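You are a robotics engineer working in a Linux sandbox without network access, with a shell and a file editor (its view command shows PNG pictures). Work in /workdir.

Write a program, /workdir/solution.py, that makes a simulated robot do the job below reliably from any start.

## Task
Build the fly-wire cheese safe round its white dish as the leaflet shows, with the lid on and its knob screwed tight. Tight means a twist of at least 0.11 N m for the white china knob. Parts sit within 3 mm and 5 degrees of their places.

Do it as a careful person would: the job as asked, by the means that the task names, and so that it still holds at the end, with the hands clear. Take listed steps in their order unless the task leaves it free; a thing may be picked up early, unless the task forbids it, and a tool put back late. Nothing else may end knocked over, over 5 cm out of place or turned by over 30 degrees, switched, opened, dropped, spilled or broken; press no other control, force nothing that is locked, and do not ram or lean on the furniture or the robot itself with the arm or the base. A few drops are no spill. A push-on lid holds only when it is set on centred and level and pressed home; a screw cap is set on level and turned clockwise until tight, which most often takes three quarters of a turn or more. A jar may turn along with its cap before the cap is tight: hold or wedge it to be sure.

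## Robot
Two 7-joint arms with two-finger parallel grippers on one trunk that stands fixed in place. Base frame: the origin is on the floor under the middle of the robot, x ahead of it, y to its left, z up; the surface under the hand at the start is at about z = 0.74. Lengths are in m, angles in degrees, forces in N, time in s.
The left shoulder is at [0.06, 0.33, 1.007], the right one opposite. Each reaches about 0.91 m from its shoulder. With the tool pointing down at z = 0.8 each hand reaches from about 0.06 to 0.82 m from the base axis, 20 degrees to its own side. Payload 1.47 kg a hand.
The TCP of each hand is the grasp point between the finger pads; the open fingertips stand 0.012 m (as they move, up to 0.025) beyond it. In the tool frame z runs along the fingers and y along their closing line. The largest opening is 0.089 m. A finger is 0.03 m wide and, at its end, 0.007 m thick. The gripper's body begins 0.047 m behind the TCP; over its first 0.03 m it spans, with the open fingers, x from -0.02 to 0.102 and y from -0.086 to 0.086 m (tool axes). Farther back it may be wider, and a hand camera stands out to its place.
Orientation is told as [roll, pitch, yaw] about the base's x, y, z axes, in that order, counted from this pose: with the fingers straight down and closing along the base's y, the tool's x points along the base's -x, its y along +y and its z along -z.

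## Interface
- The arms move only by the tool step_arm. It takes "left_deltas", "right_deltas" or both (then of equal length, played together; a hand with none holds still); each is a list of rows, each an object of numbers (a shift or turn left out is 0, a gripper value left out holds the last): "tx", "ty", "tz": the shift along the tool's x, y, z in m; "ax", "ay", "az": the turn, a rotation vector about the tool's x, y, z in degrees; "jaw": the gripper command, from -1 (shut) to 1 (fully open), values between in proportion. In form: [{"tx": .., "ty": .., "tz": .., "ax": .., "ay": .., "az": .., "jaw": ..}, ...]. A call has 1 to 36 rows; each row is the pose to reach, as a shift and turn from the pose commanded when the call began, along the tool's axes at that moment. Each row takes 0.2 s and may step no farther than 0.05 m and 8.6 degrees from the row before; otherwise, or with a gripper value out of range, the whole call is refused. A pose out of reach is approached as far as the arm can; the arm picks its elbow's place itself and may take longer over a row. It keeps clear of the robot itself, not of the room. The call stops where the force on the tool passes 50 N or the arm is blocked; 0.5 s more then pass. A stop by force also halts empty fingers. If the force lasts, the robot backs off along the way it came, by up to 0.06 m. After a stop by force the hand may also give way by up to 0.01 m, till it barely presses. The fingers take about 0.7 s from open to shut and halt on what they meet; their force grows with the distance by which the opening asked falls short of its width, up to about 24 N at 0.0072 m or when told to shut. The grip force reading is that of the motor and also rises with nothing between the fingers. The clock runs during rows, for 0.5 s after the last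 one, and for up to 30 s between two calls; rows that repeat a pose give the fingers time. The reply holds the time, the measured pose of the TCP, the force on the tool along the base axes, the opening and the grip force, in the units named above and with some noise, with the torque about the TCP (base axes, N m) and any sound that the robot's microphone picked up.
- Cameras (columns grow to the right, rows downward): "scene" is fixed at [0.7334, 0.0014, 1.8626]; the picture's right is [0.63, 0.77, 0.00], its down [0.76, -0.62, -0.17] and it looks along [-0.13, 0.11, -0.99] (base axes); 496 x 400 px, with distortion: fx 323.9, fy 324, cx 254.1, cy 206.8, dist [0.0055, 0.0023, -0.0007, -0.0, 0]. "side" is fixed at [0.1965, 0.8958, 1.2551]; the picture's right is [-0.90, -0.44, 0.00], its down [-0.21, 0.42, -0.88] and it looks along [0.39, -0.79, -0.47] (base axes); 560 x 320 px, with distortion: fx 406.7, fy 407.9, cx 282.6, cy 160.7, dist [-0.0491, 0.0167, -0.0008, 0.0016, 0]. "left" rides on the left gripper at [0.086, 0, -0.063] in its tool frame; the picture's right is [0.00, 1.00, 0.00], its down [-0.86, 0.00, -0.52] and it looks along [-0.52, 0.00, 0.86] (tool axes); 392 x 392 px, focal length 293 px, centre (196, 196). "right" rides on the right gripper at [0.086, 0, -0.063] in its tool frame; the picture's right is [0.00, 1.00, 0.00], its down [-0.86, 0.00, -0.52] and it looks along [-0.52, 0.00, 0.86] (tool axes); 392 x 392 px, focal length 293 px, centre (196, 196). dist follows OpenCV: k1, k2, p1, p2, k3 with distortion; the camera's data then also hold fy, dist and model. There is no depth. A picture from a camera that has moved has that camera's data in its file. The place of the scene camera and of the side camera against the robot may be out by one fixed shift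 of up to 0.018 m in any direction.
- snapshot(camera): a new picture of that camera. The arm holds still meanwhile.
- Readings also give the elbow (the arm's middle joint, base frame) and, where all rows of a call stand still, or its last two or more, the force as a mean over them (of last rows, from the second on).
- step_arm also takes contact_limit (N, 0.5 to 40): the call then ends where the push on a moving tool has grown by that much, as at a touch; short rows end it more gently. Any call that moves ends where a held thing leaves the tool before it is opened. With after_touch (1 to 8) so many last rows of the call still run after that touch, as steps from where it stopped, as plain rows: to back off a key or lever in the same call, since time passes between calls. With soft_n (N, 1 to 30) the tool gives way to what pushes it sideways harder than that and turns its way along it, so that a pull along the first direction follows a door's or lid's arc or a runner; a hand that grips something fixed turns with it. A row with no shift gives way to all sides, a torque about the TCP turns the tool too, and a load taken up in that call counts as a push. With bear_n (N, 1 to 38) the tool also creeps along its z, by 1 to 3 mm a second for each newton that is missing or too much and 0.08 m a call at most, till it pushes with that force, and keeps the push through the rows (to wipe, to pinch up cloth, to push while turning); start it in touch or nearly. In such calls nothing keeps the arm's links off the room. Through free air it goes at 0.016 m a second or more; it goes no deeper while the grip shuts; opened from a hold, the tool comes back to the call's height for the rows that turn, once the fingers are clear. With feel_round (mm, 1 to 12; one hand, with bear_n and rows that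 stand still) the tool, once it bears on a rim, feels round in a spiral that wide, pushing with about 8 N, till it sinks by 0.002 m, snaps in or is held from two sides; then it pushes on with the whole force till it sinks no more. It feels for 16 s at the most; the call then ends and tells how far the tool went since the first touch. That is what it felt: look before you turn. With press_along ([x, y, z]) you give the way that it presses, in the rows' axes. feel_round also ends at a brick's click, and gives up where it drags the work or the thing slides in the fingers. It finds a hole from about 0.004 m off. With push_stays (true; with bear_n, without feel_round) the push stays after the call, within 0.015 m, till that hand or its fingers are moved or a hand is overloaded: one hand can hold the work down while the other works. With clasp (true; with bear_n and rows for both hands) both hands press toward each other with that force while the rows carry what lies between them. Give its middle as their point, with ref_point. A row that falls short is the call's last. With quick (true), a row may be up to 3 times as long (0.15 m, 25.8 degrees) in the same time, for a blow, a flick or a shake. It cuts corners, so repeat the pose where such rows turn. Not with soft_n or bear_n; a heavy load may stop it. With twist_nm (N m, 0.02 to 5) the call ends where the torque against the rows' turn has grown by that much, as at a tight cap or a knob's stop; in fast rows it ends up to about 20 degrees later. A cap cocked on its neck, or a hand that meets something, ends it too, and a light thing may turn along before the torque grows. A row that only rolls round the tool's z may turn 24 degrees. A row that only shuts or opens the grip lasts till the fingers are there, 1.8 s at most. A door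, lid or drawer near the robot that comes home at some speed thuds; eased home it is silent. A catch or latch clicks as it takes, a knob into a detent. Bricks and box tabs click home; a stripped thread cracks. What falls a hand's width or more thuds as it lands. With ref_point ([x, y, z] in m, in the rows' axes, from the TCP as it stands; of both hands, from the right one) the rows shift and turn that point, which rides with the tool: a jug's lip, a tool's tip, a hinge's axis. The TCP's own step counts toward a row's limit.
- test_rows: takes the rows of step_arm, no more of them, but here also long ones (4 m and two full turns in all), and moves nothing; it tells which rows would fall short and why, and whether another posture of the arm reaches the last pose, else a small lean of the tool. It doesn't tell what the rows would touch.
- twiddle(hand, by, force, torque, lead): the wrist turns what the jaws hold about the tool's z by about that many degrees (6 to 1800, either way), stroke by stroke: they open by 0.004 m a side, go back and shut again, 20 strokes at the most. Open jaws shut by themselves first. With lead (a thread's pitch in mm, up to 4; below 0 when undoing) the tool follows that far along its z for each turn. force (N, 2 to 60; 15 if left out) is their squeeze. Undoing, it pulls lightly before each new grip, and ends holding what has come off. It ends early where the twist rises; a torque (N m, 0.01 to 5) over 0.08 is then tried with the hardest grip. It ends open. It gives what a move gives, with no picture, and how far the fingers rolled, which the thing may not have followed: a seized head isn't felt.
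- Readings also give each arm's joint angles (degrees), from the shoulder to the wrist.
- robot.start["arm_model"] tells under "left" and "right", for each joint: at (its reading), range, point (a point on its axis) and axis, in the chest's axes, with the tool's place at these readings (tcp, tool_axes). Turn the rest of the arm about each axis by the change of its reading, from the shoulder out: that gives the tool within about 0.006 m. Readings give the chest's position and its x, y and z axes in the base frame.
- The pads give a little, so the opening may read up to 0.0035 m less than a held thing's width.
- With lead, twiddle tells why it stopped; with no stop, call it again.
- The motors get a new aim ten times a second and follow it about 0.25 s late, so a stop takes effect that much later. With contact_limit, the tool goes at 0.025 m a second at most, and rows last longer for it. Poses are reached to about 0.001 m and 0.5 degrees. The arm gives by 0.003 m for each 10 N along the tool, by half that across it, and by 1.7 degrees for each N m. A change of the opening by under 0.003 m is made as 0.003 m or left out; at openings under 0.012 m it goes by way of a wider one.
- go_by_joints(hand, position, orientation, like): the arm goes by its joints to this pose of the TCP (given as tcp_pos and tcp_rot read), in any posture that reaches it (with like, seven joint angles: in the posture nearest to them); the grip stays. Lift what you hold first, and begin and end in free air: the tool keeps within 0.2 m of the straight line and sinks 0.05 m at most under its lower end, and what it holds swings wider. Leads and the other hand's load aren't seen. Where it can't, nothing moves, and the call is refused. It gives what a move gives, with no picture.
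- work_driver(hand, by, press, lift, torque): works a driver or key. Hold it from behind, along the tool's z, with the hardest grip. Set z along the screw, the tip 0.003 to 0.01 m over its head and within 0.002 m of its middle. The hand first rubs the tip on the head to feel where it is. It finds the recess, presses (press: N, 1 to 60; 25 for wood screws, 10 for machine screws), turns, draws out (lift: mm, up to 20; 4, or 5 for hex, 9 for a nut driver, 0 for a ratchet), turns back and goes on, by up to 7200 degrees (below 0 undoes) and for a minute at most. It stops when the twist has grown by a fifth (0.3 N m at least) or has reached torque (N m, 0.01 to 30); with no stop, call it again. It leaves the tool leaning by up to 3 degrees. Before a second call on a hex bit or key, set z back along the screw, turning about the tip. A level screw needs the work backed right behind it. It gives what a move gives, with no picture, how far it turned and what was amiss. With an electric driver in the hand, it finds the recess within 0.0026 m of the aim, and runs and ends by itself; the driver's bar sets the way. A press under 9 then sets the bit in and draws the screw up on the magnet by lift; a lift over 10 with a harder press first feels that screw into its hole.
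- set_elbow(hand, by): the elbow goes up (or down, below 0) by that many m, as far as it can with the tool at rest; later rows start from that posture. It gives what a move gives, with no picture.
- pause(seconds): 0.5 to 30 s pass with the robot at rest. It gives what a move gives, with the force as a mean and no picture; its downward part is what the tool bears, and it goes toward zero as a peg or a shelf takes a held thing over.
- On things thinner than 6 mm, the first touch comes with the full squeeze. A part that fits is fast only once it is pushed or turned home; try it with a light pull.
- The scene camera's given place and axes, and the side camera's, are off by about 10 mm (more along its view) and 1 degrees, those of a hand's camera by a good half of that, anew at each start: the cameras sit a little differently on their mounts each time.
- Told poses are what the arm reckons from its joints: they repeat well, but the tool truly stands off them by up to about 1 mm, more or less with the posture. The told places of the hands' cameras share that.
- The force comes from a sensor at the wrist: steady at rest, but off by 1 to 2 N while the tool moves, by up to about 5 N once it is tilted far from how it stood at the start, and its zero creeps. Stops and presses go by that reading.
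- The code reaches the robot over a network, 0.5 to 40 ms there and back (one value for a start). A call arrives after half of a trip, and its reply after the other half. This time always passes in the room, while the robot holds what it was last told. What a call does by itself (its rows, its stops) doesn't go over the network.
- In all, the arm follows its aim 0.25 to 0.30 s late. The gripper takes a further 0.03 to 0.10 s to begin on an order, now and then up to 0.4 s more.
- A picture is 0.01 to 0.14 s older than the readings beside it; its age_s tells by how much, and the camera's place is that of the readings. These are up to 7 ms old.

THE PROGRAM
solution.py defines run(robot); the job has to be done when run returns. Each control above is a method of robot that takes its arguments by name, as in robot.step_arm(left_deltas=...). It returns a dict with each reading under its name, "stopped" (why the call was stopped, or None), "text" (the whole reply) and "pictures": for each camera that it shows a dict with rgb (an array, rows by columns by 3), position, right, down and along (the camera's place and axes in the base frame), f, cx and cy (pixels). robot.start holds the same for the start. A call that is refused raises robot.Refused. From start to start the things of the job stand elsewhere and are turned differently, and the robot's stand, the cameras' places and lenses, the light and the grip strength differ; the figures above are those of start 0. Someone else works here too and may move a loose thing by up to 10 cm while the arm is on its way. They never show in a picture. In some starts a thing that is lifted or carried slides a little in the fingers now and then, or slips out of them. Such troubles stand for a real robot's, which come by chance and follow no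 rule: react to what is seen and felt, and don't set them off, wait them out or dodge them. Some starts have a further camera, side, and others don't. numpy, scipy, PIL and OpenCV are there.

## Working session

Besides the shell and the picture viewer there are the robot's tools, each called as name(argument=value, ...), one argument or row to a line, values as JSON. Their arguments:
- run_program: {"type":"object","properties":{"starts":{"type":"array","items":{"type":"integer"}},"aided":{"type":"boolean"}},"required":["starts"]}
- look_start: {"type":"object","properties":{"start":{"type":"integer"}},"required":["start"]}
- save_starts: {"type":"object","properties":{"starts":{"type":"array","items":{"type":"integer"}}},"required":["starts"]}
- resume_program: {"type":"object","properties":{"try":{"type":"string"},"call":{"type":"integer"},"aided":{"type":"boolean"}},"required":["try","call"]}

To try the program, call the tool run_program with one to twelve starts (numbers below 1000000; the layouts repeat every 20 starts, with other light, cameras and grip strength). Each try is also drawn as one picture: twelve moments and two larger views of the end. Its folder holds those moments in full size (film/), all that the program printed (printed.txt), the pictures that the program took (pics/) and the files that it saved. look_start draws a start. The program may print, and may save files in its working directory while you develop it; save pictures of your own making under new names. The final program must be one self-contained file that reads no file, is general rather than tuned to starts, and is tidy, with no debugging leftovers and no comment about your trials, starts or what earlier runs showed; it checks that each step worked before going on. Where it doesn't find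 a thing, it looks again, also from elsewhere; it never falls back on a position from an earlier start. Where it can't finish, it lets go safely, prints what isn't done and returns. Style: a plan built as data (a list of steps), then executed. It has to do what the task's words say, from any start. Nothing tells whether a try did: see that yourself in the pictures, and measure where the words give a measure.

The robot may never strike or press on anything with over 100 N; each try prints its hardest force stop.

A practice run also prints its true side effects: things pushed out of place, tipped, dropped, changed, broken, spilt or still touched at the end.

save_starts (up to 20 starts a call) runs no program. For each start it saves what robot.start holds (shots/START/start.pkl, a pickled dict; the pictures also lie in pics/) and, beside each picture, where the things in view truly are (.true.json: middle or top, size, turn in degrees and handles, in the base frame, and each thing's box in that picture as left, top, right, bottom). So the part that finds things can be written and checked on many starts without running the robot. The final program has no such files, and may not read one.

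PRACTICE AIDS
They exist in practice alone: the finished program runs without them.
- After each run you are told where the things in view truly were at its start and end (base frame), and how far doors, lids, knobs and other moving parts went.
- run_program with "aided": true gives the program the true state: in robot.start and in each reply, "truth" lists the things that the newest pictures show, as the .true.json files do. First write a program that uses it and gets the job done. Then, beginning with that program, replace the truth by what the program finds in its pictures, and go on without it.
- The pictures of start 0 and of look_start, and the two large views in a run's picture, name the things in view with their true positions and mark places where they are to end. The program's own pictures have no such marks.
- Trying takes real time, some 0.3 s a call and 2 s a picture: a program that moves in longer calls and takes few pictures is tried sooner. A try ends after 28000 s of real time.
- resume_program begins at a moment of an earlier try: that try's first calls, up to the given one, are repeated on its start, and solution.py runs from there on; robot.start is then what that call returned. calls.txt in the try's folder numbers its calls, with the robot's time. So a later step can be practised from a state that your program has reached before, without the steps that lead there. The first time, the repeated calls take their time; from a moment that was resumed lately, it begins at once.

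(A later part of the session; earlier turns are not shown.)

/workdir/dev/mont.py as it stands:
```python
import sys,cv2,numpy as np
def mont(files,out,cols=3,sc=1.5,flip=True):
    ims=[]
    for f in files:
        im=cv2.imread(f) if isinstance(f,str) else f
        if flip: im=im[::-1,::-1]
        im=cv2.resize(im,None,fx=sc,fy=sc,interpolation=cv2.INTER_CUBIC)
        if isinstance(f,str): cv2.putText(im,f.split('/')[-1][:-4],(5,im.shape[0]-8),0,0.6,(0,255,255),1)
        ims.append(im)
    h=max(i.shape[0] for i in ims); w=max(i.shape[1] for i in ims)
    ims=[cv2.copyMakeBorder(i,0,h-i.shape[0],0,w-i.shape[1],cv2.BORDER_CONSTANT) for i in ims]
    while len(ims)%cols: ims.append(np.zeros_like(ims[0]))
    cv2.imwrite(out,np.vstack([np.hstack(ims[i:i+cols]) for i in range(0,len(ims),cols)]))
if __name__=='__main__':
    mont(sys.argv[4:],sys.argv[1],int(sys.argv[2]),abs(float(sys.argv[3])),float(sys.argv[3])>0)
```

```bash
cd /workdir && cat src/60_scene.py src/70_planning.py
```

```text
# --------------------------------------------------------------------------------- what is known

class Thing:
    """A thing and its pose on what holds it: another thing, an arm or, with None, the table."""

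    def __init__(self, kind, holder=None, local=None):
        self.kind, self.shape, self.holder, self.local = kind, SHAPES[kind], holder, local
        self.seat, self.origin = None, None

    @property
    def place(self):
        return self.local if self.holder is None else self.holder.place @ self.local

    def put(self, holder, place):
        self.holder, self.local = holder, place if holder is None else inverse(holder.place) @ place

    def chain(self):
        """This thing and what bears it, down to an arm or None."""
        return [self] + (self.holder.chain() if isinstance(self.holder, Thing) else [self.holder])

    @property
    def root(self):
        return self.chain()[-2]


def pairs(things, origin=np.eye(4)):
    return [(thing.shape, inverse(origin) @ thing.place) for thing in things]


# What stands on the table, in the order of the search, and the turn after which it looks the same.
KIT = {"base": 90, "frame": 90, "lid": 90, "panel_rack": 180, "post_rack": 180, "leaflet": 36, "dish": 0, "knob": 0}
ON_TABLE = np.array([0.003, 0.003, 0, 1.5, 0, 0])
IN_SEAT = np.array([0.001, 0.001, 0.0015, 1, 1, 1])
SURE = 0.55


class Scene:
    """The arms, the things and the wall, as far as they are known."""

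    def __init__(self, robot):
        self.arms = [Arm(robot, side) for side in ("left", "right")]
        self.things = [Thing(kind) for kind in KIT]
        for kind, slots in (("post", POST_SLOTS), ("panel", PANEL_SLOTS)):
            self.things += [Thing(kind, self.one(kind + "_rack"), slot) for slot in slots]
        self.table, self.wall, self.homes, self.calibrated = None, -1.0, {}, False

    def all(self, kind):
        return [thing for thing in self.things if thing.kind == kind]

    def one(self, kind):
        return self.all(kind)[0]

    def group(self, holder):
        """A thing with all that it bears, or all that an arm holds."""
        return [thing for thing in self.things if holder in thing.chain()]

    def standing(self, without=()):
        return [thing for thing in self.group(None) if thing.root.local is not None and thing not in without]

    def other(self, arm):
        return self.arms[1 - self.arms.index(arm)]

    def room(self):
        """The table and the wall beside it, with the switch on the wall."""
        room = Shape("table").block(0.5, 1.0, TABLE - 0.5, TABLE - 0.003, x=0.7)
        room.block(1.5, 0.2, 0, 2, y=self.wall - 0.2).block(1.5, 0.2, 1.08, 1.22, y=self.wall - 0.185)
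        return [(room, np.eye(4))]

    def obstacles(self, arm, without=()):
        other, body = self.other(arm), Shape("white")
        middles, radii = arm_balls(other.side, other.parking, hand_balls(WIDEST))
        for (x, y, z), radius in zip(middles[0][radii > 0.02], radii[radii > 0.02]):
            body.block(radius, radius, z - radius, z + radius, x, y)
        return Obstacles(pairs(self.standing(without)) + self.room() + [(body, np.eye(4))])

    def riders(self, arm):
        """Balls that fill the hand and what it holds, even if that slides down a little, in the tool's frame."""
        balls = [hand_balls(arm.opening)]
        for (shape, place), sag in product(pairs(self.group(arm), arm.place), (0, 0.01)):
            points = carry(place @ pose(z=-sag), shape.skeleton())
            balls.append(np.c_[points, np.zeros(len(points))])
        return np.concatenate(balls)

    def look(self, arm):
        return Picture(arm.snapshot(), arm, self.group(arm))

    def cover(self, pictures, without):
        return {picture: pairs(self.standing(without)) + picture.hand(without) for picture in pictures}

    def measure(self, pictures, thing, doubt, pivot=None, search=True, by=None):
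        """Fits a thing by moving it about `pivot` (in its holder's frame); it is judged `by` all that it bears."""
        judged, doubt = by or self.group(thing), np.asarray(doubt, float)
        pivot, rest = (thing.local, np.eye(4)) if pivot is None else (pivot, inverse(pivot) @ thing.local)

        def layout(x):
            move = np.zeros(6)
            move[doubt > 0] = x
            thing.local = pivot @ pose(*move) @ rest
            return [(picture, picture.camera, *pair) for pair in pairs(judged) for picture in pictures]

        fit = Fit(layout, doubt[doubt > 0], self.cover(pictures, judged), search)
        layout(fit.x)
        return fit

    def confirm(self, pictures, thing, doubt, pivot=None, by=None, widths=(0, 1, 3)):
        """Measures a thing, near its pose and then more widely; if it is not there, it keeps its pose."""
        start, best, found = thing.local, SURE, None
        for width in widths:
            if best < 0.95:
                fit = self.measure(pictures, thing, max(width, 1) * np.asarray(doubt), pivot, width > 0, by)
                if fit.support > best + 0.015 * width and fit.count > 12:
                    best, found = fit.support, thing.local
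                thing.local = start
        thing.local = start if found is None else found
        return found is not None

    def stands(self, pictures, thing):
        """Measures a thing on the table in the pictures of the nearer arm, or else in those of the other."""
        arms = sorted(self.arms, key=lambda arm: np.linalg.norm(SHOULDERS[arm.side] - thing.place[:3, 3]))
        return any(self.confirm([p for p in pictures if p.arm is arm], thing, ON_TABLE) for arm in arms)

    def search(self, pictures, roughly=False):
        """Measures all that stands on the table, and finds what is not where it was; tells what is missing."""
        roots = [thing for thing in self.things if thing.holder is None]
        lost = [root for root in roots if root.local is None or not self.stands(pictures, root)]
        overview = Overview(pictures, pairs(thing for thing in self.standing() if thing.root not in lost))
        if self.table is None:
            self.table = GRID[overview.table].min(0)[:2], GRID[overview.table].max(0)[:2]
            self.wall = self.table[0][1] - 0.012
        missing = []
        for root in lost:
            before, half = root.local, KIT.get(root.kind, 360) / 2
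            root.local = np.eye(4)
            yaws = np.arange(-half, half + 1, 3 if root.kind == "leaflet" else 6) + (0 if before is None else yaw_of(before))
            for _, root.local in overview.candidates(pairs(self.group(root)), yaws):
                if roughly or root.kind == "leaflet" or self.stands(pictures, root):
                    overview.leave_out(pairs(self.group(root)))
                    self.homes[root] = root.local
                    break
            else:
                root.local = before
                missing.append(root.kind)
        return missing

    def calibrate(self, pictures, things=()):
        """Finds a camera's place on its tool from its pictures of the fingers and of flat things on the table."""
        arm, best = pictures[0].arm, None
        starts = [MOUNT @ pose(*shift) for shift in product((0, -0.006, 0.006), (0, -0.006, 0.006), (0, -0.008, 0.008))]
        doubt = [0.001, 0.001, 0.001] if things else [0.003, 0.003, 0.005]
        for start in [arm.mount] * 3 if things else starts:
            def layout(x):
                moved = [(thing.shape, thing.place @ pose(dx, dy, 0, yaw))
                         for thing, (dx, dy, yaw) in zip(things, x[6:].reshape(-1, 3))]
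                return [(picture, picture.tool @ start @ pose(*x[:6]), *pair)
                        for picture in pictures for pair in moved + [(picture.fingers, picture.tool)]]

            fit = Fit(layout, doubt + [0.4] * 3 + [0.003, 0.003, 2] * len(things), self.cover(pictures, things))
            if best is None or fit.merit > best.merit:
                best, arm.mount = fit, start @ pose(*fit.x[:6])
            if best.support > 0.85:
                return
            doubt = [2 * entry for entry in doubt] if things else doubt
        if best.support < 0.7:
            raise Trouble(f"the {arm.side} camera's pictures do not fit")
# -------------------------------------------------------------------------------- grips and ways

VIEW_BACK, HOVER, LIFT = 0.055, 0.025, 0.035
LEAST_GAP, LEAST_SPARE = 0.004, 0.006


def effort(arm, stages, opening=0.0, obstacles=None):
    """The cost of each option, given as a row of the tool's poses; infinite if out of reach or in the way."""
    stages = np.stack(stages, -3)
    joints, spare = solve(arm.side, stages)
    cost = np.where(spare > LEAST_SPARE, strain(joints, spare), np.inf).reshape(-1, stages.shape[-3]).max(1)
    joints = joints.reshape(len(cost), -1, 7)
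    cost[np.ptp(joints, axis=1).max(1) > 60] = np.inf
    able = np.isfinite(cost)
    if obstacles is not None and able.any():
        gaps = obstacles.gaps(*arm_balls(arm.side, joints[able].reshape(-1, 7), hand_balls(opening)))
        gaps = gaps.reshape(able.sum(), -1).min(1)
        cost[able] += np.where(gaps > LEAST_GAP, np.maximum(0.02 - gaps, 0) / 0.01, np.inf)
    return cost.reshape(stages.shape[:-3])


def grip_costs(scene, arm, thing):
    """The cost of taking a thing by each of its grips."""
    how = HANDLING[thing.kind]
    tools = thing.place @ how.grips
    stages = [tools @ pose(z=-VIEW_BACK), tools, pose(z=LIFT) @ tools]
    return effort(arm, stages, how.opening, scene.obstacles(arm, [thing])) + how.costs


def seat_costs(scene, arm, thing, goals, locals_):
    """The cost of setting a thing on each goal (rows) from each of its poses in the hand (columns)."""
    how = HANDLING[thing.kind]
    tools = np.asarray(goals)[:, None] @ np.linalg.inv(locals_)
    stages = [pose(z=how.entry + HOVER) @ tools, tools, tools @ pose(z=-VIEW_BACK)]
    return effort(arm, stages, how.opening, scene.obstacles(arm, [thing]))


def choose(scene, thing, goals, upright=False, sliding=False):
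    """The cost, arm and grip of the easiest way to bring a thing to one of the goals."""
    how, options = HANDLING[thing.kind], []
    for arm in scene.arms:
        costs = np.where(upright & ~how.upright, np.inf, grip_costs(scene, arm, thing))
        able = np.isfinite(costs)
        if able.any() and sliding:
            tools = [place @ how.grips[able] for place in between(thing.place, goals[0], (0, 0.5, 1))]
            costs[able] += effort(arm, tools, how.opening, scene.obstacles(arm, scene.group(thing.root)))
        elif able.any():
            costs[able] += seat_costs(scene, arm, thing, goals, np.linalg.inv(how.grips[able])).min(0)
        options.append((costs.min(), arm, how.grips[costs.argmin()]))
    return min(options, key=lambda option: option[0])


def route(scene, arm, goal):
    """Postures by way of which the arm gets to a posture, clear of everything."""
    obstacles, riders = scene.obstacles(arm), scene.riders(arm)
    ends = np.array([arm.joints, goal])
    tools = link_frames(arm.side, ends)[-1]
    end_gaps = obstacles.gaps(*arm_balls(arm.side, ends, riders))
    legs = {}

    def leg(a, b):
        if (a.tobytes(), b.tobytes()) not in legs:
            joints = np.linspace(a, b, 3 + int((np.abs(b - a) * (1, 1, 1, 1, 0.5, 0.5, 0.3)).max() / 1.5))
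            gaps = obstacles.gaps(*arm_balls(arm.side, joints, riders))
            off = np.linalg.norm(link_frames(arm.side, joints)[-1][:, None, :3, 3] - tools[:, :3, 3], axis=2)
            wanted = np.minimum(0.04, (end_gaps + 0.3 * off).min(1))
            clear = (gaps > np.minimum(0.008, (end_gaps - 0.002 + 0.1 * off).min(1))).all()
            legs[a.tobytes(), b.tobytes()] = 1 + 200 * np.maximum(wanted - gaps, 0).max() if clear else np.inf
        return legs[a.tobytes(), b.tobytes()]

    def above(tool):
        rises = [height - tool[2, 3] for height in (0.88, 0.94, 1.0, 1.06, 1.12, 1.18) if height > tool[2, 3] + 0.02]
        postures = [solve(arm.side, raised(arm.side, tool, rise)) for rise in rises]
        return [[]] + [[joints[0]] for joints, spare in postures if spare[0] > 0]

    ways = [up + middle + down + [ends[1]]
            for middle in ([], [np.array(PARKING, float)]) for up in above(tools[0]) for down in above(tools[1])]
    best_cost, best = np.inf, None
    for way in sorted(ways, key=len):
        cost = len(way)
        for a, b in zip([ends[0]] + way, way):
            cost += leg(a, b) - 1 if cost < best_cost else 0
        if cost < best_cost:
            best_cost, best = cost, way
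    if best is None:
        raise Trouble(f"no clear way was found for the {arm.side} arm")
    return best


def room_for(scene, thing, places, around):
    """The gap between a thing at each of these places and the table's edge or the (shape, pose) pairs around."""
    hx, hy, _ = thing.shape.corners(np.eye(4)).max((0, 1))
    footprint = np.array(list(product(spread(-hx, hx, 0.02), spread(-hy, hy, 0.02), [0.008])))
    points = footprint @ places[:, :3, :3].transpose(0, 2, 1) + places[:, None, :3, 3]
    edge = np.minimum(points[..., :2] - scene.table[0], scene.table[1] - points[..., :2]).min((1, 2))
    return np.minimum(Obstacles(around).gaps(points, 0.0), edge + 0.005)


def ease_of_building(scene, places):
    """The cost of reaching all seats that are still free, with the base at each of these places."""
    total, offsets = np.zeros(len(places)), {"base": np.eye(4)}
    for kind, how in HANDLING.items():
        loose = [thing for thing in scene.all(kind) if thing.seat is None]
        if how.seats:
            offsets[kind] = offsets[how.holder] @ how.seats[0]
        if how.seats and loose:
            side = min(SHOULDERS, key=lambda side: np.linalg.norm(SHOULDERS[side] - loose[0].place[:3, 3]))
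            usable = how.upright | (kind != "knob")
            for seat in free_seats(scene, kind):
                goals = pose(z=how.entry + HOVER) @ places @ offsets[how.holder] @ how.seats[seat]
                joints, spare = solve(side, goals[:, None] @ how.grips[usable])
                costs = np.where(spare > LEAST_SPARE + 0.004, strain(joints, spare), 30).reshape(len(places), -1)
                total += (costs + how.costs[usable]).min(1)
    return total


def free_seats(scene, kind):
    return [i for i in range(len(HANDLING[kind].seats)) if all(thing.seat != i for thing in scene.all(kind))]


def slides(scene, thing, shifts, yaws, movable=()):
    """Places that a thing can slide to in a straight line, with their costs and the movable things in the way."""
    moves = np.array([(x, y, yaw) for x, y, yaw in product(shifts, shifts, yaws)])
    ways = np.array([[shifted(thing.place @ pose(yaw=share * yaw), (share * x, share * y, 0)) for x, y, yaw in moves]
                     for share in np.linspace(0, 1, 5)])

    def crowding(things):
        gaps = np.array([room_for(scene, thing, places, pairs(things)) for places in ways])
        return np.where((gaps > np.minimum(0.012, gaps[0] - 0.001)).all(0), np.maximum(0.04 - gaps[-1], 0) / 0.02, np.inf)

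    costs = np.hypot(*moves.T[:2]) / 0.05 + np.abs(moves[:, 2]) / 20 + 3 * np.any(moves, axis=1)
    costs += crowding(scene.standing([*scene.group(thing), *movable]))
    ways, costs = ways[:, np.isfinite(costs)], costs[np.isfinite(costs)]
    hindrances = np.array([crowding([other]) for other in movable]).reshape(-1, len(costs))
    in_the_way = [[other for other, cost in zip(movable, column) if cost == np.inf] for column in hindrances.T]
    return ways[-1], costs + np.minimum(hindrances, 4).sum(0), in_the_way
```

```bash
cd /workdir && cat src/80_skills.py src/90_plan.py dev/dbg.py dev/build.sh
```

```text
# ---------------------------------------------------------------------------------------- skills

def drive(scene, arm, joints):
    """Takes an arm to a posture by a clear way, and minds what it holds."""
    if np.abs(arm.joints - joints).max() > 1:
        for posture in route(scene, arm, joints):
            arm.swing(posture)
            check_hold(scene, arm)


def park(scene, arm):
    drive(scene, arm, arm.parking)


def travel(scene, arm, tool):
    """Takes an arm to a pose of its tool, with the other arm out of the way."""
    joints, spare = solve(arm.side, tool)
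    if spare[0] < 0:
        raise Trouble(f"a place is out of the {arm.side} arm's reach")
    park(scene, scene.other(arm))
    if apart(arm.place, tool)[0] < 0.012 and np.abs(arm.joints - joints[0]).max() < 15:
        arm.slide(tool)
    else:
        drive(scene, arm, joints[0])


def held(scene, arm):
    return next((thing for thing in scene.things if thing.holder is arm), None)


def lose(thing):
    """Notes that a part has fallen; it is to be looked for on the table."""
    thing.seat = None
    thing.put(None, pose(*thing.place[:2, 3], TABLE, yaw_of(thing.place)))


def check_hold(scene, arm):
    thing = held(scene, arm)
    if thing and arm.opening < HANDLING[thing.kind].width - 0.004:
        lose(thing)
        raise Trouble(f"the {thing.kind} has slipped out of the fingers")


def survey_pictures(scene, arm, shift=(0.0, 0.0)):
    out, pictures = np.sign(SHOULDERS[arm.side][1]), []
    if not held(scene, arm):
        arm.jaws(WIDEST)
    for x, y, heading, slant in ((0.6, 0.28, 0, -5), (0.55, 0.05, -90, 0), (0.55, 0.27, 90, 0)):
        travel(scene, arm, view_pose(MOUNT, (x + shift[0], (y + shift[1]) * out, TABLE), 0.55, heading * out, slant))
        pictures.append(scene.look(arm))
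    return pictures


def survey(scene):
    """Looks over the table with both hands, again from elsewhere if need be, till all things are found."""
    for shift in ((0.0, 0.0), (-0.1, -0.03), (-0.02, 0.05)):
        views = [survey_pictures(scene, arm, shift) for arm in scene.arms]
        if not scene.calibrated:
            for pictures in views:
                scene.calibrate(pictures)
            scene.search(sum(views, []), roughly=True)
            for pictures in views:
                scene.calibrate(pictures, [scene.one(kind) for kind in ("base", "frame", "lid")])
            scene.calibrated = True
            turn_parking_outward(scene)
        missing = scene.search(sum(views, []))
        if not missing:
            return
    raise Trouble("not found: " + ", ".join(missing))


def turn_parking_outward(scene):
    """Has each arm wait as far to its own side as the wall lets it."""
    for arm in scene.arms:
        postures = np.array([(heading, *PARKING[1:]) for heading in range(-30, 1, 5)], float)
        gaps = Obstacles(scene.room()).gaps(*arm_balls(arm.side, postures, hand_balls(WIDEST)))
        arm.parking = postures[np.argmax(np.minimum(gaps, 0.05))]


def observe(scene, arm, thing):
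    """Looks at a thing and measures it with all that it stands together with."""
    picture = scene.look(arm)
    if not scene.confirm([picture], thing.root, ON_TABLE):
        raise Trouble(f"the {thing.root.kind} is not where it was")
    return picture


def find_grooves(scene, picture, post):
    """Turns a post's pose by the quarter turn that best explains the picture."""
    start, scores = post.local, []
    for yaw in QUARTERS:
        post.local = start @ pose(yaw=yaw)
        fit = scene.measure([picture], post, [0.0005, 0.0005, 0, 1, 0, 0], search=False)
        scores.append(fit.merit)
    post.local = start @ pose(yaw=QUARTERS[np.argmax(scores)])


def take(scene, thing, chooser):
    """Grips a thing as `chooser` proposes, once a close look has shown it to be where it is expected."""
    how = HANDLING[thing.kind]
    for _ in range(5):
        cost, arm, grip = chooser()
        if not np.isfinite(cost):
            raise Trouble(f"no grip was found for the {thing.kind}")
        expected = thing.place
        arm.jaws(how.opening)
        travel(scene, arm, expected @ grip @ pose(z=-VIEW_BACK))
        picture = observe(scene, arm, thing)
        if thing.kind == "post":
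            find_grooves(scene, picture, thing)
        if np.less(apart(expected, thing.place), (0.005, 4)).all():
            break
    else:
        raise Trouble(f"the {thing.kind} keeps showing elsewhere")
    tool = thing.place @ grip
    arm.slide(tool @ pose(z=-0.04))
    if arm.slide(tool, 0.004, contact_limit=8):
        arm.jaws(0)
        if abs(arm.opening - how.width) < 0.003:
            return arm, grip
        arm.jaws(how.opening)
    arm.slide(tool @ pose(z=-VIEW_BACK))
    raise Trouble(f"the {thing.kind} was not gripped")


def pick_up(scene, thing, goals, upright=False):
    arm, grip = take(scene, thing, lambda: choose(scene, thing, goals(), upright))
    miss = inverse(arm.place) @ thing.place @ grip
    thing.origin = thing.holder, thing.local
    thing.holder, thing.local = arm, pose(miss[0, 3], 0, miss[2, 3], pitch=pitch_of(miss)) @ inverse(grip)
    measure_in_hand(scene, scene.look(arm), thing, lifted=False)
    arm.slide(shifted(arm.aim, LIFT * UP), 0.006)
    check_hold(scene, arm)


def let_go(arm, thing, holder, place):
    arm.jaws(HANDLING[thing.kind].opening)
    thing.put(holder, place)
    arm.slide(arm.aim @ pose(z=-VIEW_BACK), 0.01)


def measure_in_hand(scene, picture, thing, lifted=True):
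    """Measures how a part lies in the fingers; tells whether it was seen.

    One picture tells little of depth. So the part's place along the pads is measured while it still stands
    at its known height, and after that only how far it has slid down and swung.
    """
    how = HANDLING[thing.kind]
    free = (0, 1, 1, 1, 1, 1) if lifted else (1, 1, 0, 1, 0, 1)
    return scene.confirm([picture], thing, how.slack * free, pose(z=how.depth, pitch=pitch_of(-thing.local)))


def line_up(scene, thing, holder, local):
    """Measures, in one picture, a held part and the things that it meets first on the way into its seat."""
    arm, goal = thing.holder, (holder.place @ local)[:3, 3]
    check_hold(scene, arm)
    picture = observe(scene, arm, holder)
    if not measure_in_hand(scene, picture, thing):
        raise Trouble(f"the {thing.kind} is not seen as it should lie in the fingers")
    guides = [holder]
    if thing.kind in ("panel", "frame"):
        guides = [post for post in scene.all("post") if np.linalg.norm((post.place[:3, 3] - goal)[:2]) < 0.11]
    scene.confirm([picture], holder.root, [0.001, 0.001, 0, 0, 0, 0], by=guides, widths=(0, 1))


def lower(arm, thing, goal, entry):
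    """Lowers a held thing till it rests; tells how far above the goal that is."""
    for height, step, limit in ((max(entry - 0.01, -0.008), 0.002, 3), (-0.008, 0.004, 5)):
        for _ in range(3):
            above = thing.place[2, 3] - goal[2, 3]
            if arm.slide(shifted(arm.aim, (height - above) * UP), step, contact_limit=limit):
                break
            now = thing.place[2, 3] - goal[2, 3]
            if now < 0.002 or above - now < 0.0007:
                return now
    return thing.place[2, 3] - goal[2, 3]


def insert(scene, thing, holder, seat):
    """Brings a held thing over its seat, lines it up by sight and lowers it home; tells its pose on the holder."""
    arm, how = thing.holder, HANDLING[thing.kind]
    costs = seat_costs(scene, arm, thing, holder.place @ seat @ how.turns, thing.local[None])[:, 0]
    if not np.isfinite(costs.min()):
        put_back(scene, thing)
        raise Trouble(f"the {thing.kind}'s seat is out of reach with this grip")
    local, home = seat @ how.turns[costs.argmin()], min(how.entry / 2, 0.007)

    def over(height):
        return shifted(holder.place @ local, (how.entry + height) * UP) @ inverse(thing.local)

    travel(scene, arm, over(HOVER))
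    for _ in range(4):
        line_up(scene, thing, holder, local)
        arm.slide(over(0.02), 0.01)
        arm.slide(over(0.005), 0.005, contact_limit=5)
        line_up(scene, thing, holder, local)
        arm.settle(over(0.003))
        above = lower(arm, thing, holder.place @ local, how.entry)
        if above > home and thing.kind in ("post", "frame", "knob"):
            arm.bear(8, feel_round=3)
            above = thing.place[2, 3] - (holder.place @ local)[2, 3]
        if above < home:
            return local
        arm.slide(shifted(arm.aim, (how.entry + HOVER - above) * UP), 0.006)
    raise Trouble(f"the {thing.kind} does not go into its seat")


def looks_at(scene, arm, thing):
    """Pictures of a thing: from where the arm is, and then from two other sides."""
    yield scene.look(arm)
    middle, headings = thing.shape.corners(thing.place).mean((0, 1)), np.arange(0, 360, 30)
    views = np.array([view_pose(arm.mount, middle, 0.24, heading, 35) for heading in headings])
    costs = effort(arm, [views], arm.opening, scene.obstacles(arm))
    for _ in range(2):
        if np.isfinite(costs.min()):
            travel(scene, arm, views[costs.argmin()])
            yield scene.look(arm)
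            costs[np.cos(np.radians(headings - headings[costs.argmin()])) > 0.6] = np.inf


def check_seated(scene, arm, thing):
    """Measures a part that has just been let go; it has to lie at its seat."""
    local, found = thing.local, None
    for picture in looks_at(scene, arm, thing):
        if scene.confirm([picture], thing.root, ON_TABLE) and scene.confirm([picture], thing, IN_SEAT):
            found, thing.local = thing.local, local
            if np.less(apart(found, local), (0.003, 4)).all():
                if thing.kind in ("dish", "frame", "lid"):
                    thing.local = pose(*found[:2, 3], local[2, 3], yaw_of(found))
                return
    if found is None:
        lose(thing)
        raise Trouble(f"the {thing.kind} is not in its seat")
    thing.local = found
    raise Trouble(f"the {thing.kind} does not lie as it should")


def set_down(scene, thing, place, holder=None):
    arm, entry = thing.holder, 0.0 if holder is None else 0.02
    travel(scene, arm, shifted(place, (entry + HOVER) * UP) @ inverse(thing.local))
    measure_in_hand(scene, scene.look(arm), thing)
    arm.slide(shifted(place, (entry + 0.015) * UP) @ inverse(thing.local))
    lower(arm, thing, place, entry)
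    let_go(arm, thing, holder, place)


def put_back(scene, thing):
    holder, local = thing.origin
    set_down(scene, thing, local if holder is None else holder.place @ local, holder)


def shove(scene, handle, place):
    """Slides what `handle` stands in, or is, to another place on the table."""
    root = handle.root
    arm, _ = take(scene, handle, lambda: shove_grip(scene, handle, place))
    offset = inverse(root.place) @ arm.aim
    if handle is root:
        arm.slide(shifted(arm.aim, 0.003 * UP), 0.002)
    arm.slide(shifted(place, 0.003 * UP * (handle is root)) @ offset, 0.006, 2.0, contact_limit=20)
    root.local = pose(*(arm.place @ inverse(offset))[:2, 3], TABLE, yaw_of(arm.place @ inverse(offset)))
    if handle is root:
        arm.slide(shifted(arm.aim, -0.003 * UP), 0.002)
    let_go(arm, handle, handle.holder, handle.place)
    observe(scene, arm, root)


def shove_grip(scene, handle, place):
    return choose(scene, handle, [place @ inverse(handle.root.place) @ handle.place], upright=True, sliding=True)
# ----------------------------------------------------------------------------------------- steps

STROKE, THREAD, TIGHT = 260, 0.001, 0.18


def bring_base_near(scene):
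    """Slides the empty base to where its seats are easy to reach, if that is worth it."""
    base, movable = scene.one("base"), [scene.one(kind) for kind in ("frame", "lid", "knob", "dish")]
    places, costs, in_the_way = slides(scene, base, np.arange(-9, 10) * 0.02, (0, -15, 15, -30, 30), movable)
    for i in np.argsort(costs + ease_of_building(scene, places))[:10]:
        if np.allclose(places[i], base.place):
            return
        if np.isfinite(shove_grip(scene, base, places[i])[0]):
            for thing in in_the_way[i]:
                set_aside(scene, thing, [(base.shape, place) for place in between(base.place, places[i], (0.5, 1))])
            return shove(scene, base, places[i])


def bring_panels_near(scene):
    """Draws the panel rack a little nearer if its farthest panel is hard to reach."""
    rack, how = scene.one("panel_rack"), HANDLING["panel"]
    panels = nearest_first([panel for panel in scene.all("panel") if panel.holder is rack])
    if not panels or min(grip_costs(scene, arm, panels[-1]).min() for arm in scene.arms) < 2.5:
        return
    places, costs, _ = slides(scene, rack, np.arange(-8, 9) * 0.005, (0, -8, 8, -15, 15, -22, 22))
    tools = (places @ panels[-1].local)[:, None] @ how.grips
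    reach = [effort(arm, [tools @ pose(z=-VIEW_BACK), pose(z=LIFT) @ tools]) for arm in scene.arms]
    costs += 3 * np.min(reach + how.costs, (0, 2))
    costs[~np.less([apart(place, scene.homes[rack]) for place in places], (0.043, 23)).all(1)] = np.inf
    if np.isfinite(costs.min()) and not np.allclose(places[costs.argmin()], rack.place):
        shove(scene, panels[0], places[costs.argmin()])


def nearest_first(things):
    return sorted(things, key=lambda thing: min(np.linalg.norm(at - thing.place[:3, 3]) for at in SHOULDERS.values()))


def set_aside(scene, thing, reserved=(), serves=lambda: True):
    """Moves a part to a free spot on the table, one that is well within reach and `serves`."""
    start = thing.place
    spots = np.array([pose(x, y, TABLE, yaw_of(start)) for x, y in product(*map(spread, *scene.table, (0.012, 0.012)))])
    reach = np.min([np.linalg.norm(spots[:, :2, 3] - at[:2], axis=1) for at in SHOULDERS.values()], 0)
    gaps = room_for(scene, thing, spots, pairs(scene.standing([thing])) + list(reserved))
    costs = (np.linalg.norm((spots - start)[:, :3, 3], axis=1) / 0.2 + np.maximum(np.abs(reach - 0.5) - 0.1, 0) / 0.03
             + np.where(gaps > 0.007, np.maximum(0.06 - gaps, 0) / 0.02 + 0.02 / np.maximum(gaps, 0.007), np.inf))
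    for i in np.argsort(costs)[:min(120, np.isfinite(costs).sum())]:
        thing.local = spots[i]
        good, thing.local = serves(), start
        goals = np.array([spots[i] @ pose(yaw=yaw) for yaw in QUARTERS])
        if good and np.isfinite(choose(scene, thing, goals)[0]):
            pick_up(scene, thing, lambda: goals)
            return set_down(scene, thing, goals[seat_costs(scene, thing.holder, thing, goals, thing.local[None]).argmin()])
    raise Trouble(f"no free spot was found for the {thing.kind}")


def fetch(scene, thing, goals, upright):
    """Picks a thing up for its goals; if no grip serves at both ends, it is first set down nearer."""
    def serves():
        return np.isfinite(choose(scene, thing, goals(), upright)[0])

    if thing.holder is None and not serves():
        set_aside(scene, thing, serves=serves)
    pick_up(scene, thing, goals, upright)


def fit_part(scene, kind):
    """Puts the next part of a kind into the farthest of its free seats."""
    how = HANDLING[kind]
    holder = scene.one(how.holder)
    loose = nearest_first([thing for thing in scene.all(kind) if thing.seat is None])
    thing = next((thing for thing in loose if isinstance(thing.holder, Arm) or thing.holder in (None, holder)), loose[0])
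    shoulder = min(SHOULDERS.values(), key=lambda shoulder: np.linalg.norm(shoulder - thing.place[:3, 3]))
    seat = max(free_seats(scene, kind), key=lambda i: np.linalg.norm((holder.place @ how.seats[i])[:3, 3] - shoulder))
    if not isinstance(thing.holder, Arm):
        fetch(scene, thing, lambda: holder.place @ how.seats[seat] @ how.turns, upright=kind == "knob")
    arm = thing.holder
    local = insert(scene, thing, holder, how.seats[seat])
    let_go(arm, thing, holder, holder.place @ local)
    check_seated(scene, arm, thing)
    thing.seat = seat


def screw_knob(scene):
    """Turns the knob down its stud, stroke by stroke, and then tight."""
    knob, how = scene.one("knob"), HANDLING["knob"]

    def wound_back():
        costs = [np.median(grip_costs(scene, arm, knob)[how.upright]) for arm in scene.arms]
        arm, grip = scene.arms[np.argmin(costs)], how.grips[how.upright][0]
        wrist = SENSES[arm.side][6] * solve(arm.side, knob.place @ grip)[0][0, 6]
        return min(costs), arm, grip @ pose(yaw=-STROKE / 2 - wrist)

    arm, grip = take(scene, knob, wound_back)
    arm.roll(90, 15, bear_n=3, twist_nm=0.1)
    tight = False
    for _ in range(14):
        free = arm.roll(STROKE / 2 - arm.wrist, 10, 0.0007, twist_nm=0.06)
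        sunk = (arm.wrist + STROKE / 2) / 360 * THREAD
        knob.local = shifted(knob.local, -min(sunk, knob.local[2, 3] - BOSS_TOP) * UP)
        tight = not free and tighten(arm)
        if tight:
            break
        arm.jaws(0.042)
        arm.roll(-STROKE / 2 - arm.wrist, 22)
        arm.slide(knob.place @ grip)
        arm.jaws(0)
    let_go(arm, knob, knob.holder, knob.place)
    if not tight:
        raise Trouble("the knob has not come tight")
    check_seated(scene, arm, knob)


def tighten(arm):
    """Turns on in small steps; tells whether the twist has come to that of a tight knob."""
    twists = [0.0]
    while arm.wrist < 160 and len(twists) < 25 and min(twists[-2:]) < TIGHT:
        arm.play([{"az": 1.0}] + [{"az": 2.0}] * 3, arm.aim @ pose(yaw=2))
        twists.append(arm.torque[2])
    return min(twists[-2:]) >= TIGHT


def clear_hands(scene):
    for arm in scene.arms:
        park(scene, arm)


def let_go_safely(scene):
    for arm in scene.arms:
        if held(scene, arm):
            put_back(scene, held(scene, arm))
    clear_hands(scene)


PLAN = [
    ("find the parts", survey),
    ("bring the panels within reach", bring_panels_near),
    ("set the base within reach", bring_base_near),
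    ("put the dish into the recess", fit_part, "dish"),
    *[(f"stand post {number} in the base", fit_part, "post") for number in range(1, 5)],
    ("see that the panels are still within reach", bring_panels_near),
    *[(f"slide panel {number} into the grooves", fit_part, "panel") for number in range(1, 5)],
    ("set the top frame on the pegs", fit_part, "frame"),
    ("put the lid on", fit_part, "lid"),
    ("set the knob on its stud", fit_part, "knob"),
    ("screw the knob tight", screw_knob),
    ("take the hands clear", clear_hands),
]


def carry_out(robot, scene, title, action, *arguments, attempts=4):
    """Does a step; after a trouble it looks over the table and tries again. Tells whether the step is done."""
    for attempt in range(attempts):
        try:
            if attempt and action is not survey:
                survey(scene)
            action(scene, *arguments)
            return True
        except (Trouble, robot.Refused) as trouble:
            print(f"{title}: {trouble}")
    return False


def run(robot):
    scene = Scene(robot)
    for number, step in enumerate(PLAN):
        if not carry_out(robot, scene, *step):
            carry_out(robot, scene, "let go safely", let_go_safely, attempts=2)
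            print("Not done: " + "; ".join(title for title, *_ in PLAN[number:]))
            return
    print("The cheese safe is built and its knob is tight.")
import pickle, time
np.set_printoptions(precision=1, suppress=True, linewidth=200)
DBG = dict(n=0, t=0, truth={}, log=open('log.txt', 'w', buffering=1))
def say(*a): print(f"{DBG['t']:.0f}", *a, file=DBG['log'])
def p6(m): return np.r_[m[:3, 3] * 1e3, Rotation.from_matrix(m[:3, :3]).as_rotvec(degrees=True)]
_read = Arm.read
def read(self, r):
    _read(self, r); DBG['t'] = r['time']; self.reply = r
    snd = [l for l in r.get('text', '').split('\n') if 'sound' in l or 'heard' in l]
    if self.stopped or snd: say('   stop', self.side[0], str(self.stopped)[:70], self.place[:3, 3] * 1e3, 'F', self.force, *snd)
Arm.read = read
_look = Scene.look
def look(self, arm):
    p = _look(self, arm); DBG['n'] += 1; p.n = DBG['n']
    st = dict(rgb=p.rgb, f=p.focal, cx=p.centre[0] + .5, cy=p.centre[1] + .5, side=arm.side, tool=p.tool, opening=arm.opening, mount=arm.mount,
              things=[(t.kind, self.things.index(t.holder) if isinstance(t.holder, Thing) else t.holder and t.holder.side, t.local) for t in self.things])
    st['rgb'] = cv2.imencode('.png', p.rgb)[1]; pickle.dump(st, open(f"p{p.n:03d}.pkl", 'wb')); return p
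Scene.look = look
_measure = Scene.measure
def measure(self, pictures, thing, doubt, pivot=None, search=True, by=None):
    f = _measure(self, pictures, thing, doubt, pivot, search, by); d = np.asarray(doubt, float); x = np.zeros(6); x[d > 0] = f.x
    if thing.kind != 'leaflet': say(f"   p{pictures[0].n} {thing.kind}{'@hand' if isinstance(thing.holder, Arm) else '/' + by[0].kind if by else ''} {f.support:.2f}/{f.count}", (x * [1e3, 1e3, 1e3, 1, 1, 1])[d > 0],
        *([' '.join(f'{s:.1f}' for s, n in f.shares if n > 5)] if len(pictures) == 1 and len(f.shares) > 1 else []))
    return f
Scene.measure = measure
def traced(name, after=lambda r, *a: ''):
    fn = globals()[name]
    def w(*a, **k):
        try: r = fn(*a, **k)
        except Exception as e: say(' ', name, 'RAISED', repr(e)[:200]); raise
        say(' ', name, after(r, *a)); return r
    globals()[name] = w
traced('take', lambda r, sc, t, c: f"{t.kind} {r[0].side} tilt {180 - lean_of(r[1]):.0f} w={r[0].opening * 1e3:.1f} at {t.place[:2, 3] * 1e3} q={r[0].joints.round()}")
traced('lower', lambda r, arm, t, goal, e: f"above {r * 1e3:.1f} err {p6(inverse(goal) @ t.place)} F {arm.force}")
traced('shove', lambda r, sc, h, place: f"{h.root.kind} miss {p6(inverse(place) @ h.root.place)}")
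traced('tighten', lambda r, arm: f"{r} wrist {arm.wrist:.0f} T {arm.torque * 100}")
traced('insert'); traced('check_seated'); traced('survey')
_roll = Arm.roll
def roll(self, *a, **k):
    r = _roll(self, *a, **k); say('   roll', round(a[0]), r, f'wrist {self.wrist:.0f} z {self.place[2, 3] * 1e3:.1f} w {self.opening * 1e3:.1f}', 'F', self.force, 'T', self.torque * 100); return r
Arm.roll = roll
def settle(self, goal):
    held_ = [t for t in DBG['scene'].things if t.holder is self][0]; e = lambda: p6(inverse(goal @ held_.local) @ held_.place)
    self.slide(goal); out = [e()]
    for _ in range(2):
        self.slide(goal @ inverse(self.place) @ self.aim); out.append(e())
    say('   settle', *out)
Arm.settle = settle
_init = Scene.__init__
def init(self, robot): _init(self, robot); DBG['scene'] = self
Scene.__init__ = init
_bear = Arm.bear
def bear(self, *a, **k):
    _bear(self, *a, **k); say('   bear', a, k, self.place[:3, 3] * 1e3, self.force)
Arm.bear = bear
def announce(title, action):
    def w(*a): say('==', title); return action(*a)
    return globals()['survey'] if action.__name__ == 'survey' else w
PLAN = [(t, announce(t, a), *r) for t, a, *r in PLAN]
#!/bin/bash
# usage: build.sh [experiment file]
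cd /workdir; python3 - "$@" <<'PY'
import glob,sys,re
parts=[open(f).read().strip('\n') for f in sorted(glob.glob('src/*.py'))]+[open(f).read().strip('\n') for f in sys.argv[1:]]
open('solution.py','w').write('\n\n\n'.join(parts)+'\n')
PY
python3 -m py_compile solution.py && wc -l solution.py
```

```bash
cd /workdir && ls runs | tail -8 && cat dev/lib.py dev/w.py dev/t12.py && tail -90 runs/019_start40/log.txt | cut -c1-190
```

```text
018_start52
018_start53
019_start40
019_start42
019_start44
019_start47
019_start50
019_start52
import glob,pickle,json,sys,time,types
for _f in sorted(glob.glob('/workdir/src/*.py')): exec(compile(open(_f).read(),_f,'exec'))
from mont import mont
np.set_printoptions(precision=4,suppress=True,linewidth=170)
def fake_robot(r): return types.SimpleNamespace(start=r)
def oldpic(f,arm):
    r=pickle.load(open('/workdir/runs/'+f+'.pkl','rb')); arm.read(r['last'])
    return Picture(r['pictures'][arm.side],arm)
def draw(fit,S=3,crop=True,gamma=0.75,size=620):
    ims={}
    for pic,px,n,_ in fit.lines():
        if id(pic) not in ims: ims[id(pic)]=[cv2.resize((255*(pic.rgb[:,:,::-1]/255.)**gamma).astype(np.uint8),None,fx=S,fy=S,interpolation=cv2.INTER_CUBIC),[]]
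        im,al=ims[id(pic)]; al+=list(px)
        for p in px: cv2.circle(im,tuple(int(v) for v in np.round((p+.5)*S-.5)),1,(0,0,255),-1)
    out=[]
    for im,al in ims.values():
        if crop and al:
            lo=np.maximum((np.min(al,0)-12)*S,0).astype(int); hi=((np.max(al,0)+12)*S).astype(int); im=im[lo[1]:hi[1],lo[0]:hi[0]]
        f=min(1,size/max(im.shape)); out.append(cv2.resize(im,None,fx=f,fy=f,interpolation=cv2.INTER_AREA))
    return out
def sheet(ims,out='/workdir/pics/a.png',cols=4,H=480):
    rows=[]
    for i in range(0,len(ims),cols):
        r=np.zeros((H,cols*H,3),np.uint8)
        for j,im in enumerate(ims[i:i+cols]):
            s=H/max(im.shape[:2]); im=cv2.resize(im,None,fx=s,fy=s,interpolation=cv2.INTER_AREA)[:H,:H]; r[:im.shape[0],j*H:j*H+im.shape[1]]=im
        rows.append(r)
    cv2.imwrite(out,np.vstack(rows))
def rdir(s): return f"{'014' if s<10 else '015'}_start{s}"
def startof(s): return pickle.load(open(f'/workdir/runs/{rdir(s)}/start.pkl','rb'))
def kind_of(n): return ('post_rack' if n=='post rack' else 'panel_rack' if n=='panel rack' else 'post' if 'post' in n else 'panel' if 'panel' in n else 'base' if 'base' in n else 'frame' if 'frame' in n else 'lid' if 'lid' in n else 'dish' if 'dish' in n else 'knob' if 'knob' in n else n)
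def truth(s):
    out={}
    for t in startof(s)['truth']: out.setdefault(kind_of(t['name']),[]).append(pose(*t['centre'][:2],TABLE,t.get('yaw',0)))
    return out
def load(run,n):
    d=glob.glob(f'/workdir/runs/{run}*')[0]; st=pickle.load(open(f'{d}/p{n:03d}.pkl','rb'))
    sc=Scene(fake_robot(startof(0))); arms={a.side:a for a in sc.arms}; arm=arms[st['side']]
    arm.place,arm.opening,arm.mount=st['tool'],st['opening'],st['mount']
    for t,(k,h,l) in zip(sc.things,st['things']): t.holder=sc.things[h] if isinstance(h,int) else h and arms[h]; t.local=l
    st['rgb']=cv2.imdecode(st['rgb'],1)
    return sc,arm,Picture(st,arm,sc.group(arm))
def overlay(sc,pic,things=None,S=3,crop=False,size=900):
    things=things or [t for t in sc.things if t.root.local is not None and t.kind!='leaflet']
    f=Fit.__new__(Fit); f.layout=lambda x:[(pic,pic.camera,*p) for p in pairs(things)]; f.doubt=np.ones(1); f.x=np.zeros(1); f.cover=sc.cover([pic],things)
    return draw(f,S=S,crop=crop,size=size)[0]
from lib import *
# w.py run:n[h|r] ... ; overlays with the poses known at the NEXT picture if suffix +
ims=[]
for a in sys.argv[1:]:
    run,n=a.split(':'); k=int(n.rstrip('hr+')); sc,arm,pic=load(run,k)
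    if '+' in n:
        s2,_,_=load(run,k+1)
        for t,u in zip(sc.things,s2.things):
            if (isinstance(t.holder,Arm))==(isinstance(u.holder,Arm)): t.local=u.local
        pic.load={t:t.place for t in sc.group(arm)}
    ims.append(cv2.resize(pic.rgb[:,:,::-1],None,fx=2,fy=2,interpolation=cv2.INTER_CUBIC) if 'r' in n else overlay(sc,pic,sc.group(arm),S=6,crop=True) if 'h' in n else overlay(sc,pic,S=2))
sheet(ims,cols=min(3,len(ims)),H=520)
from lib import *
import lib
from scipy.optimize import minimize
# knob profile from pictures in which it stands at a known height
data=[]
for d in sorted(glob.glob('/workdir/runs/01[789]*')):
    run=d.split('/')[-1]; log=open(d+'/log.txt').read()
    import re
    for n in sorted({int(m) for m in re.findall(r' p(\d+) knob(?:@hand)? 0\.[5-9]',log)}):
        sc,arm,pic=load(run,n); k=sc.one('knob')
        if np.linalg.norm(pic.camera[:3,3]-k.place[:3,3])<0.2 and (abs(k.place[2,3]-TABLE)<.001 or (k.holder is sc.one('lid') and k.local[2,3]<.03 and run[-2:]!='40')): data.append((sc,pic,k))
print(len(data))
def shape(R,zc,ht,pt,hb,pb,rn):
    s=Shape('white',0.002,0.0005).prism(circle(rn,24),0,0.0145,'foot').flank([(rn,0.001),(rn,0.012)])
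    a=np.linspace(0,1.5,40)
    s.flank([(R*np.cos(t)**pb,zc-hb*np.sin(t)**pb) for t in a[::-1]]+[(R*np.cos(t)**pt,zc+ht*np.sin(t)**pt) for t in a[1:]])
    return s.block(0.008,0.008,0,0.0145).disc(0.014,0.017,0.025)
590    p74 base 0.86/901 [-0.4  0.1 -0.1]
590    p74 base 0.87/901 [-0.4  0.1 -0.1]
590    p74 panel_rack 1.00/272 [0.2 0.6 0. ]
590    p74 post_rack 0.94/302 [0.2 0.5 0. ]
590    p74 post_rack 0.96/302 [0.2 0.5 0. ]
590    p74 post_rack 0.95/302 [0.2 0.5 0. ]
590   survey 
590 == set the knob on its stud
595    p80 base 0.90/278 [ 0.5 -0.1  0. ] 1.0 0.9 0.9 1.0 0.8
595    p80 base 0.91/278 [ 0.5 -0.1  0. ] 1.0 0.9 0.9 1.0 0.9
595    p80 base 0.91/278 [ 0.5 -0.1  0. ] 1.0 0.9 0.9 1.0 0.9
595    p80 knob@hand 0.47/39 [ 0.2  1.   0.6 -0. ]
595    p80 knob@hand 0.57/40 [ 0.2  1.3  1.2 -0. ]
595    p80 knob@hand 0.58/42 [ 0.3  1.2  3.7 -0.2]
595    p80 base/lid 0.97/102 [-0.8 -0. ]
599    p81 base 0.83/270 [ 0.5 -0.2  0.1] 1.0 0.7 0.9 0.6 0.6
599    p81 base 0.83/270 [ 0.6 -0.2  0.1] 1.0 0.7 0.9 0.6 0.6
599    p81 base 0.84/270 [ 0.6 -0.2  0.1] 1.0 0.8 0.9 0.6 0.6
599    p81 knob@hand 0.51/39 [ 0.1  0.1  0.7 -0. ]
599    p81 knob@hand 0.51/39 [ 0.1  0.1  0.9 -0. ]
599    p81 knob@hand 0.62/42 [ 0.1 -0.1  2.6 -0.2]
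599    p81 base/lid 0.93/102 [0.3 0. ]
599    p81 base/lid 0.93/102 [0.3 0. ]
602    settle [ 0.4  0.5 -0.   0.1 -0.1  0. ] [-0.2 -0.4 -0.1  0.1 -0.1  0. ] [-0.3 -0.6 -0.7 -0.3  0.3  0.1]
604    stop r stopped in row 5 (right hand): the force on the tool changed by as muc [567.4  52.5 947.6] F [-0.5 -0.4  0.4]
605    stop r stopped in row 3 (right hand): the force on the tool changed by as muc [567.6  52.7 947.5] F [-0.5 -0.2  0.3]
605   lower above 4.6 err [-0.1  0.3  4.6 -0.3  0.3  0.1] F [-0.5 -0.2  0.3]
622    bear (8,) {'feel_round': 3} [568.7  55.7 943.1] [-0.4 -2.   7.8]
622   insert 
626    p82 base 0.48/356 [-0.2  1.2 -0.1] 0.7 0.1 0.2 0.8 0.9
626    p82 base 0.56/358 [-0.1  2.1 -0. ] 0.2 0.8 0.7 0.7 0.8
626    p82 base 0.57/358 [-0.1  2.1  0. ] 0.2 0.8 0.7 0.7 0.8
632    p83 base 0.72/503 [-0.9  1.   0.1] 1.0 1.0 0.4 0.3 0.7 1.0 1.0
632    p83 base 0.73/503 [-0.9  1.   0.1] 1.0 1.0 0.4 0.3 0.7 1.0 1.0
632    p83 base 0.73/503 [-0.9  1.   0.1] 1.0 1.0 0.4 0.3 0.7 1.0 1.0
632    p83 knob 0.62/50 [ 0.8  1.1 -0.8 -0.   0.4 -0.2]
632    p83 knob 0.62/50 [ 0.8  1.1 -0.8 -0.   0.4 -0.2]
632    p83 knob 0.86/51 [ 4.   1.7 -5.1 -0.   1.7  0.1]
639    p84 base 0.88/441 [0.4 0.  0. ] 1.0 1.0 0.9 0.4 0.8 0.9 1.0
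639    p84 base 0.87/441 [0.4 0.  0. ] 1.0 1.0 0.9 0.4 0.8 0.9 1.0
639    p84 base 0.87/441 [0.4 0.  0. ] 1.0 1.0 0.9 0.3 0.8 0.9 1.0
639    p84 knob 0.71/45 [ 0.2  1.3 -0.6 -0.   0.  -0.5]
639    p84 knob 0.70/46 [ 0.2  1.3 -0.7 -0.  -0.  -0.6]
639    p84 knob 0.88/48 [-1.   3.9 -4.5 -0.  -1.8 -0.8]
639   check_seated RAISED Trouble('the knob does not lie as it should')
672    p85 base 0.77/931 [-0.3  0.1 -0.2]
672    p85 base 0.77/931 [-0.3  0.1 -0.2]
672    p85 base 0.77/931 [-0.3  0.1 -0.2]
672    p85 panel_rack 1.00/272 [-0.1 -0.2  0. ]
672    p85 post_rack 0.91/302 [ 0.1 -0.2 -0. ]
672    p85 post_rack 0.89/302 [ 0.1 -0.2 -0. ]
672    p85 post_rack 0.90/302 [ 0.1 -0.2 -0. ]
672   survey 
672 == set the knob on its stud
682    p91 base 0.75/349 [-0.2 -0.4  0.2] 1.0 0.9 0.7 0.1
682    p91 base 0.75/349 [-0.2 -0.4  0.2] 1.0 0.9 0.7 0.1
682    p91 base 0.75/349 [-0.2 -0.4  0.2] 1.0 0.9 0.7 0.1
687   take knob left tilt 0 w=31.2 at [567.   57.8] q=[ 26.  20.   2.  96.   0.  62. -96.]
688    p92 knob@hand 0.25/35 [ 0.3  0.1 -0.1]
688    p92 knob@hand 0.51/36 [-2.3  0.2 -0. ]
688    p92 knob@hand 0.50/43 [-2.5  0.4 -0.1]
692    p93 base 0.29/284 [-0.2 -0.4 -0.1] 1.0 0.1 0.0 0.8 0.4
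692    p93 base 0.29/284 [-0.2 -0.4 -0.1] 1.0 0.1 0.0 0.8 0.4
692    p93 base 0.38/280 [10.5 -0.4 -0.3] 0.9 0.4 0.0 0.3 0.7
692   insert RAISED Trouble('the base is not where it was')
720    p94 base 0.15/609 [0.7 0.7 0.7]
720    p94 base 0.14/606 [-0.2  0.   0.1]
720    p94 base 0.14/619 [ 4.6 -5.1 -0.4]
720    p97 base 0.74/871 [ 0.  -0.1  0.3]
720    p97 base 0.74/871 [ 0.  -0.1  0.3]
720    p97 base 0.74/870 [ 0.  -0.1  0.3]
720    p94 panel_rack 0.12/222 [ 1.  -0.4 -0.2]
720    p94 panel_rack 0.12/222 [ 1.  -0.4 -0.2]
720    p94 panel_rack 0.12/222 [ 1.1 -0.3 -0.2]
720    p97 panel_rack 0.99/71 [ 0.7 -1.1 -0. ]
720    p94 post_rack 0.26/153 [ 3.5 -0.3  0.3]
720    p94 post_rack 0.28/152 [-1.7 -0.4  0.2]
720    p94 post_rack 0.27/154 [ 3.9 -0.3  0.2]
720    p97 post_rack 0.96/45 [ 0.5 -1.4 -0.1]
720   survey 
720 == set the knob on its stud
731    p100 base 0.33/284 [ 0.3  0.  -0.5] 1.0 0.1 0.0 0.8 0.8
731    p100 base 0.33/284 [ 0.3  0.  -0.5] 1.0 0.1 0.0 0.8 0.8
731    p100 base 0.31/283 [10.2 -0.1 -0.5] 0.9 0.1 0.1 0.9 0.7
731   insert RAISED Trouble('the base is not where it was')
733    p101 knob@hand 0.20/36 [ 0.1 -0.3 -0.6 -0. ]
733    p101 knob@hand 0.85/39 [-0.  -2.7  0.9 -0. ]
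733    p101 knob@hand 0.80/40 [-0.  -2.7  1.4 -0.3]
738    stop l stopped in row 3 (left hand): the force on the tool changed by as much [566.5  58.  945.4] F [ 0.1 -0.5 -1.8]
738   lower above 10.0 err [ 0.7 -0.5 10.  -0.1  0.3  0.2] F [ 0.1 -0.5 -1.8]
```

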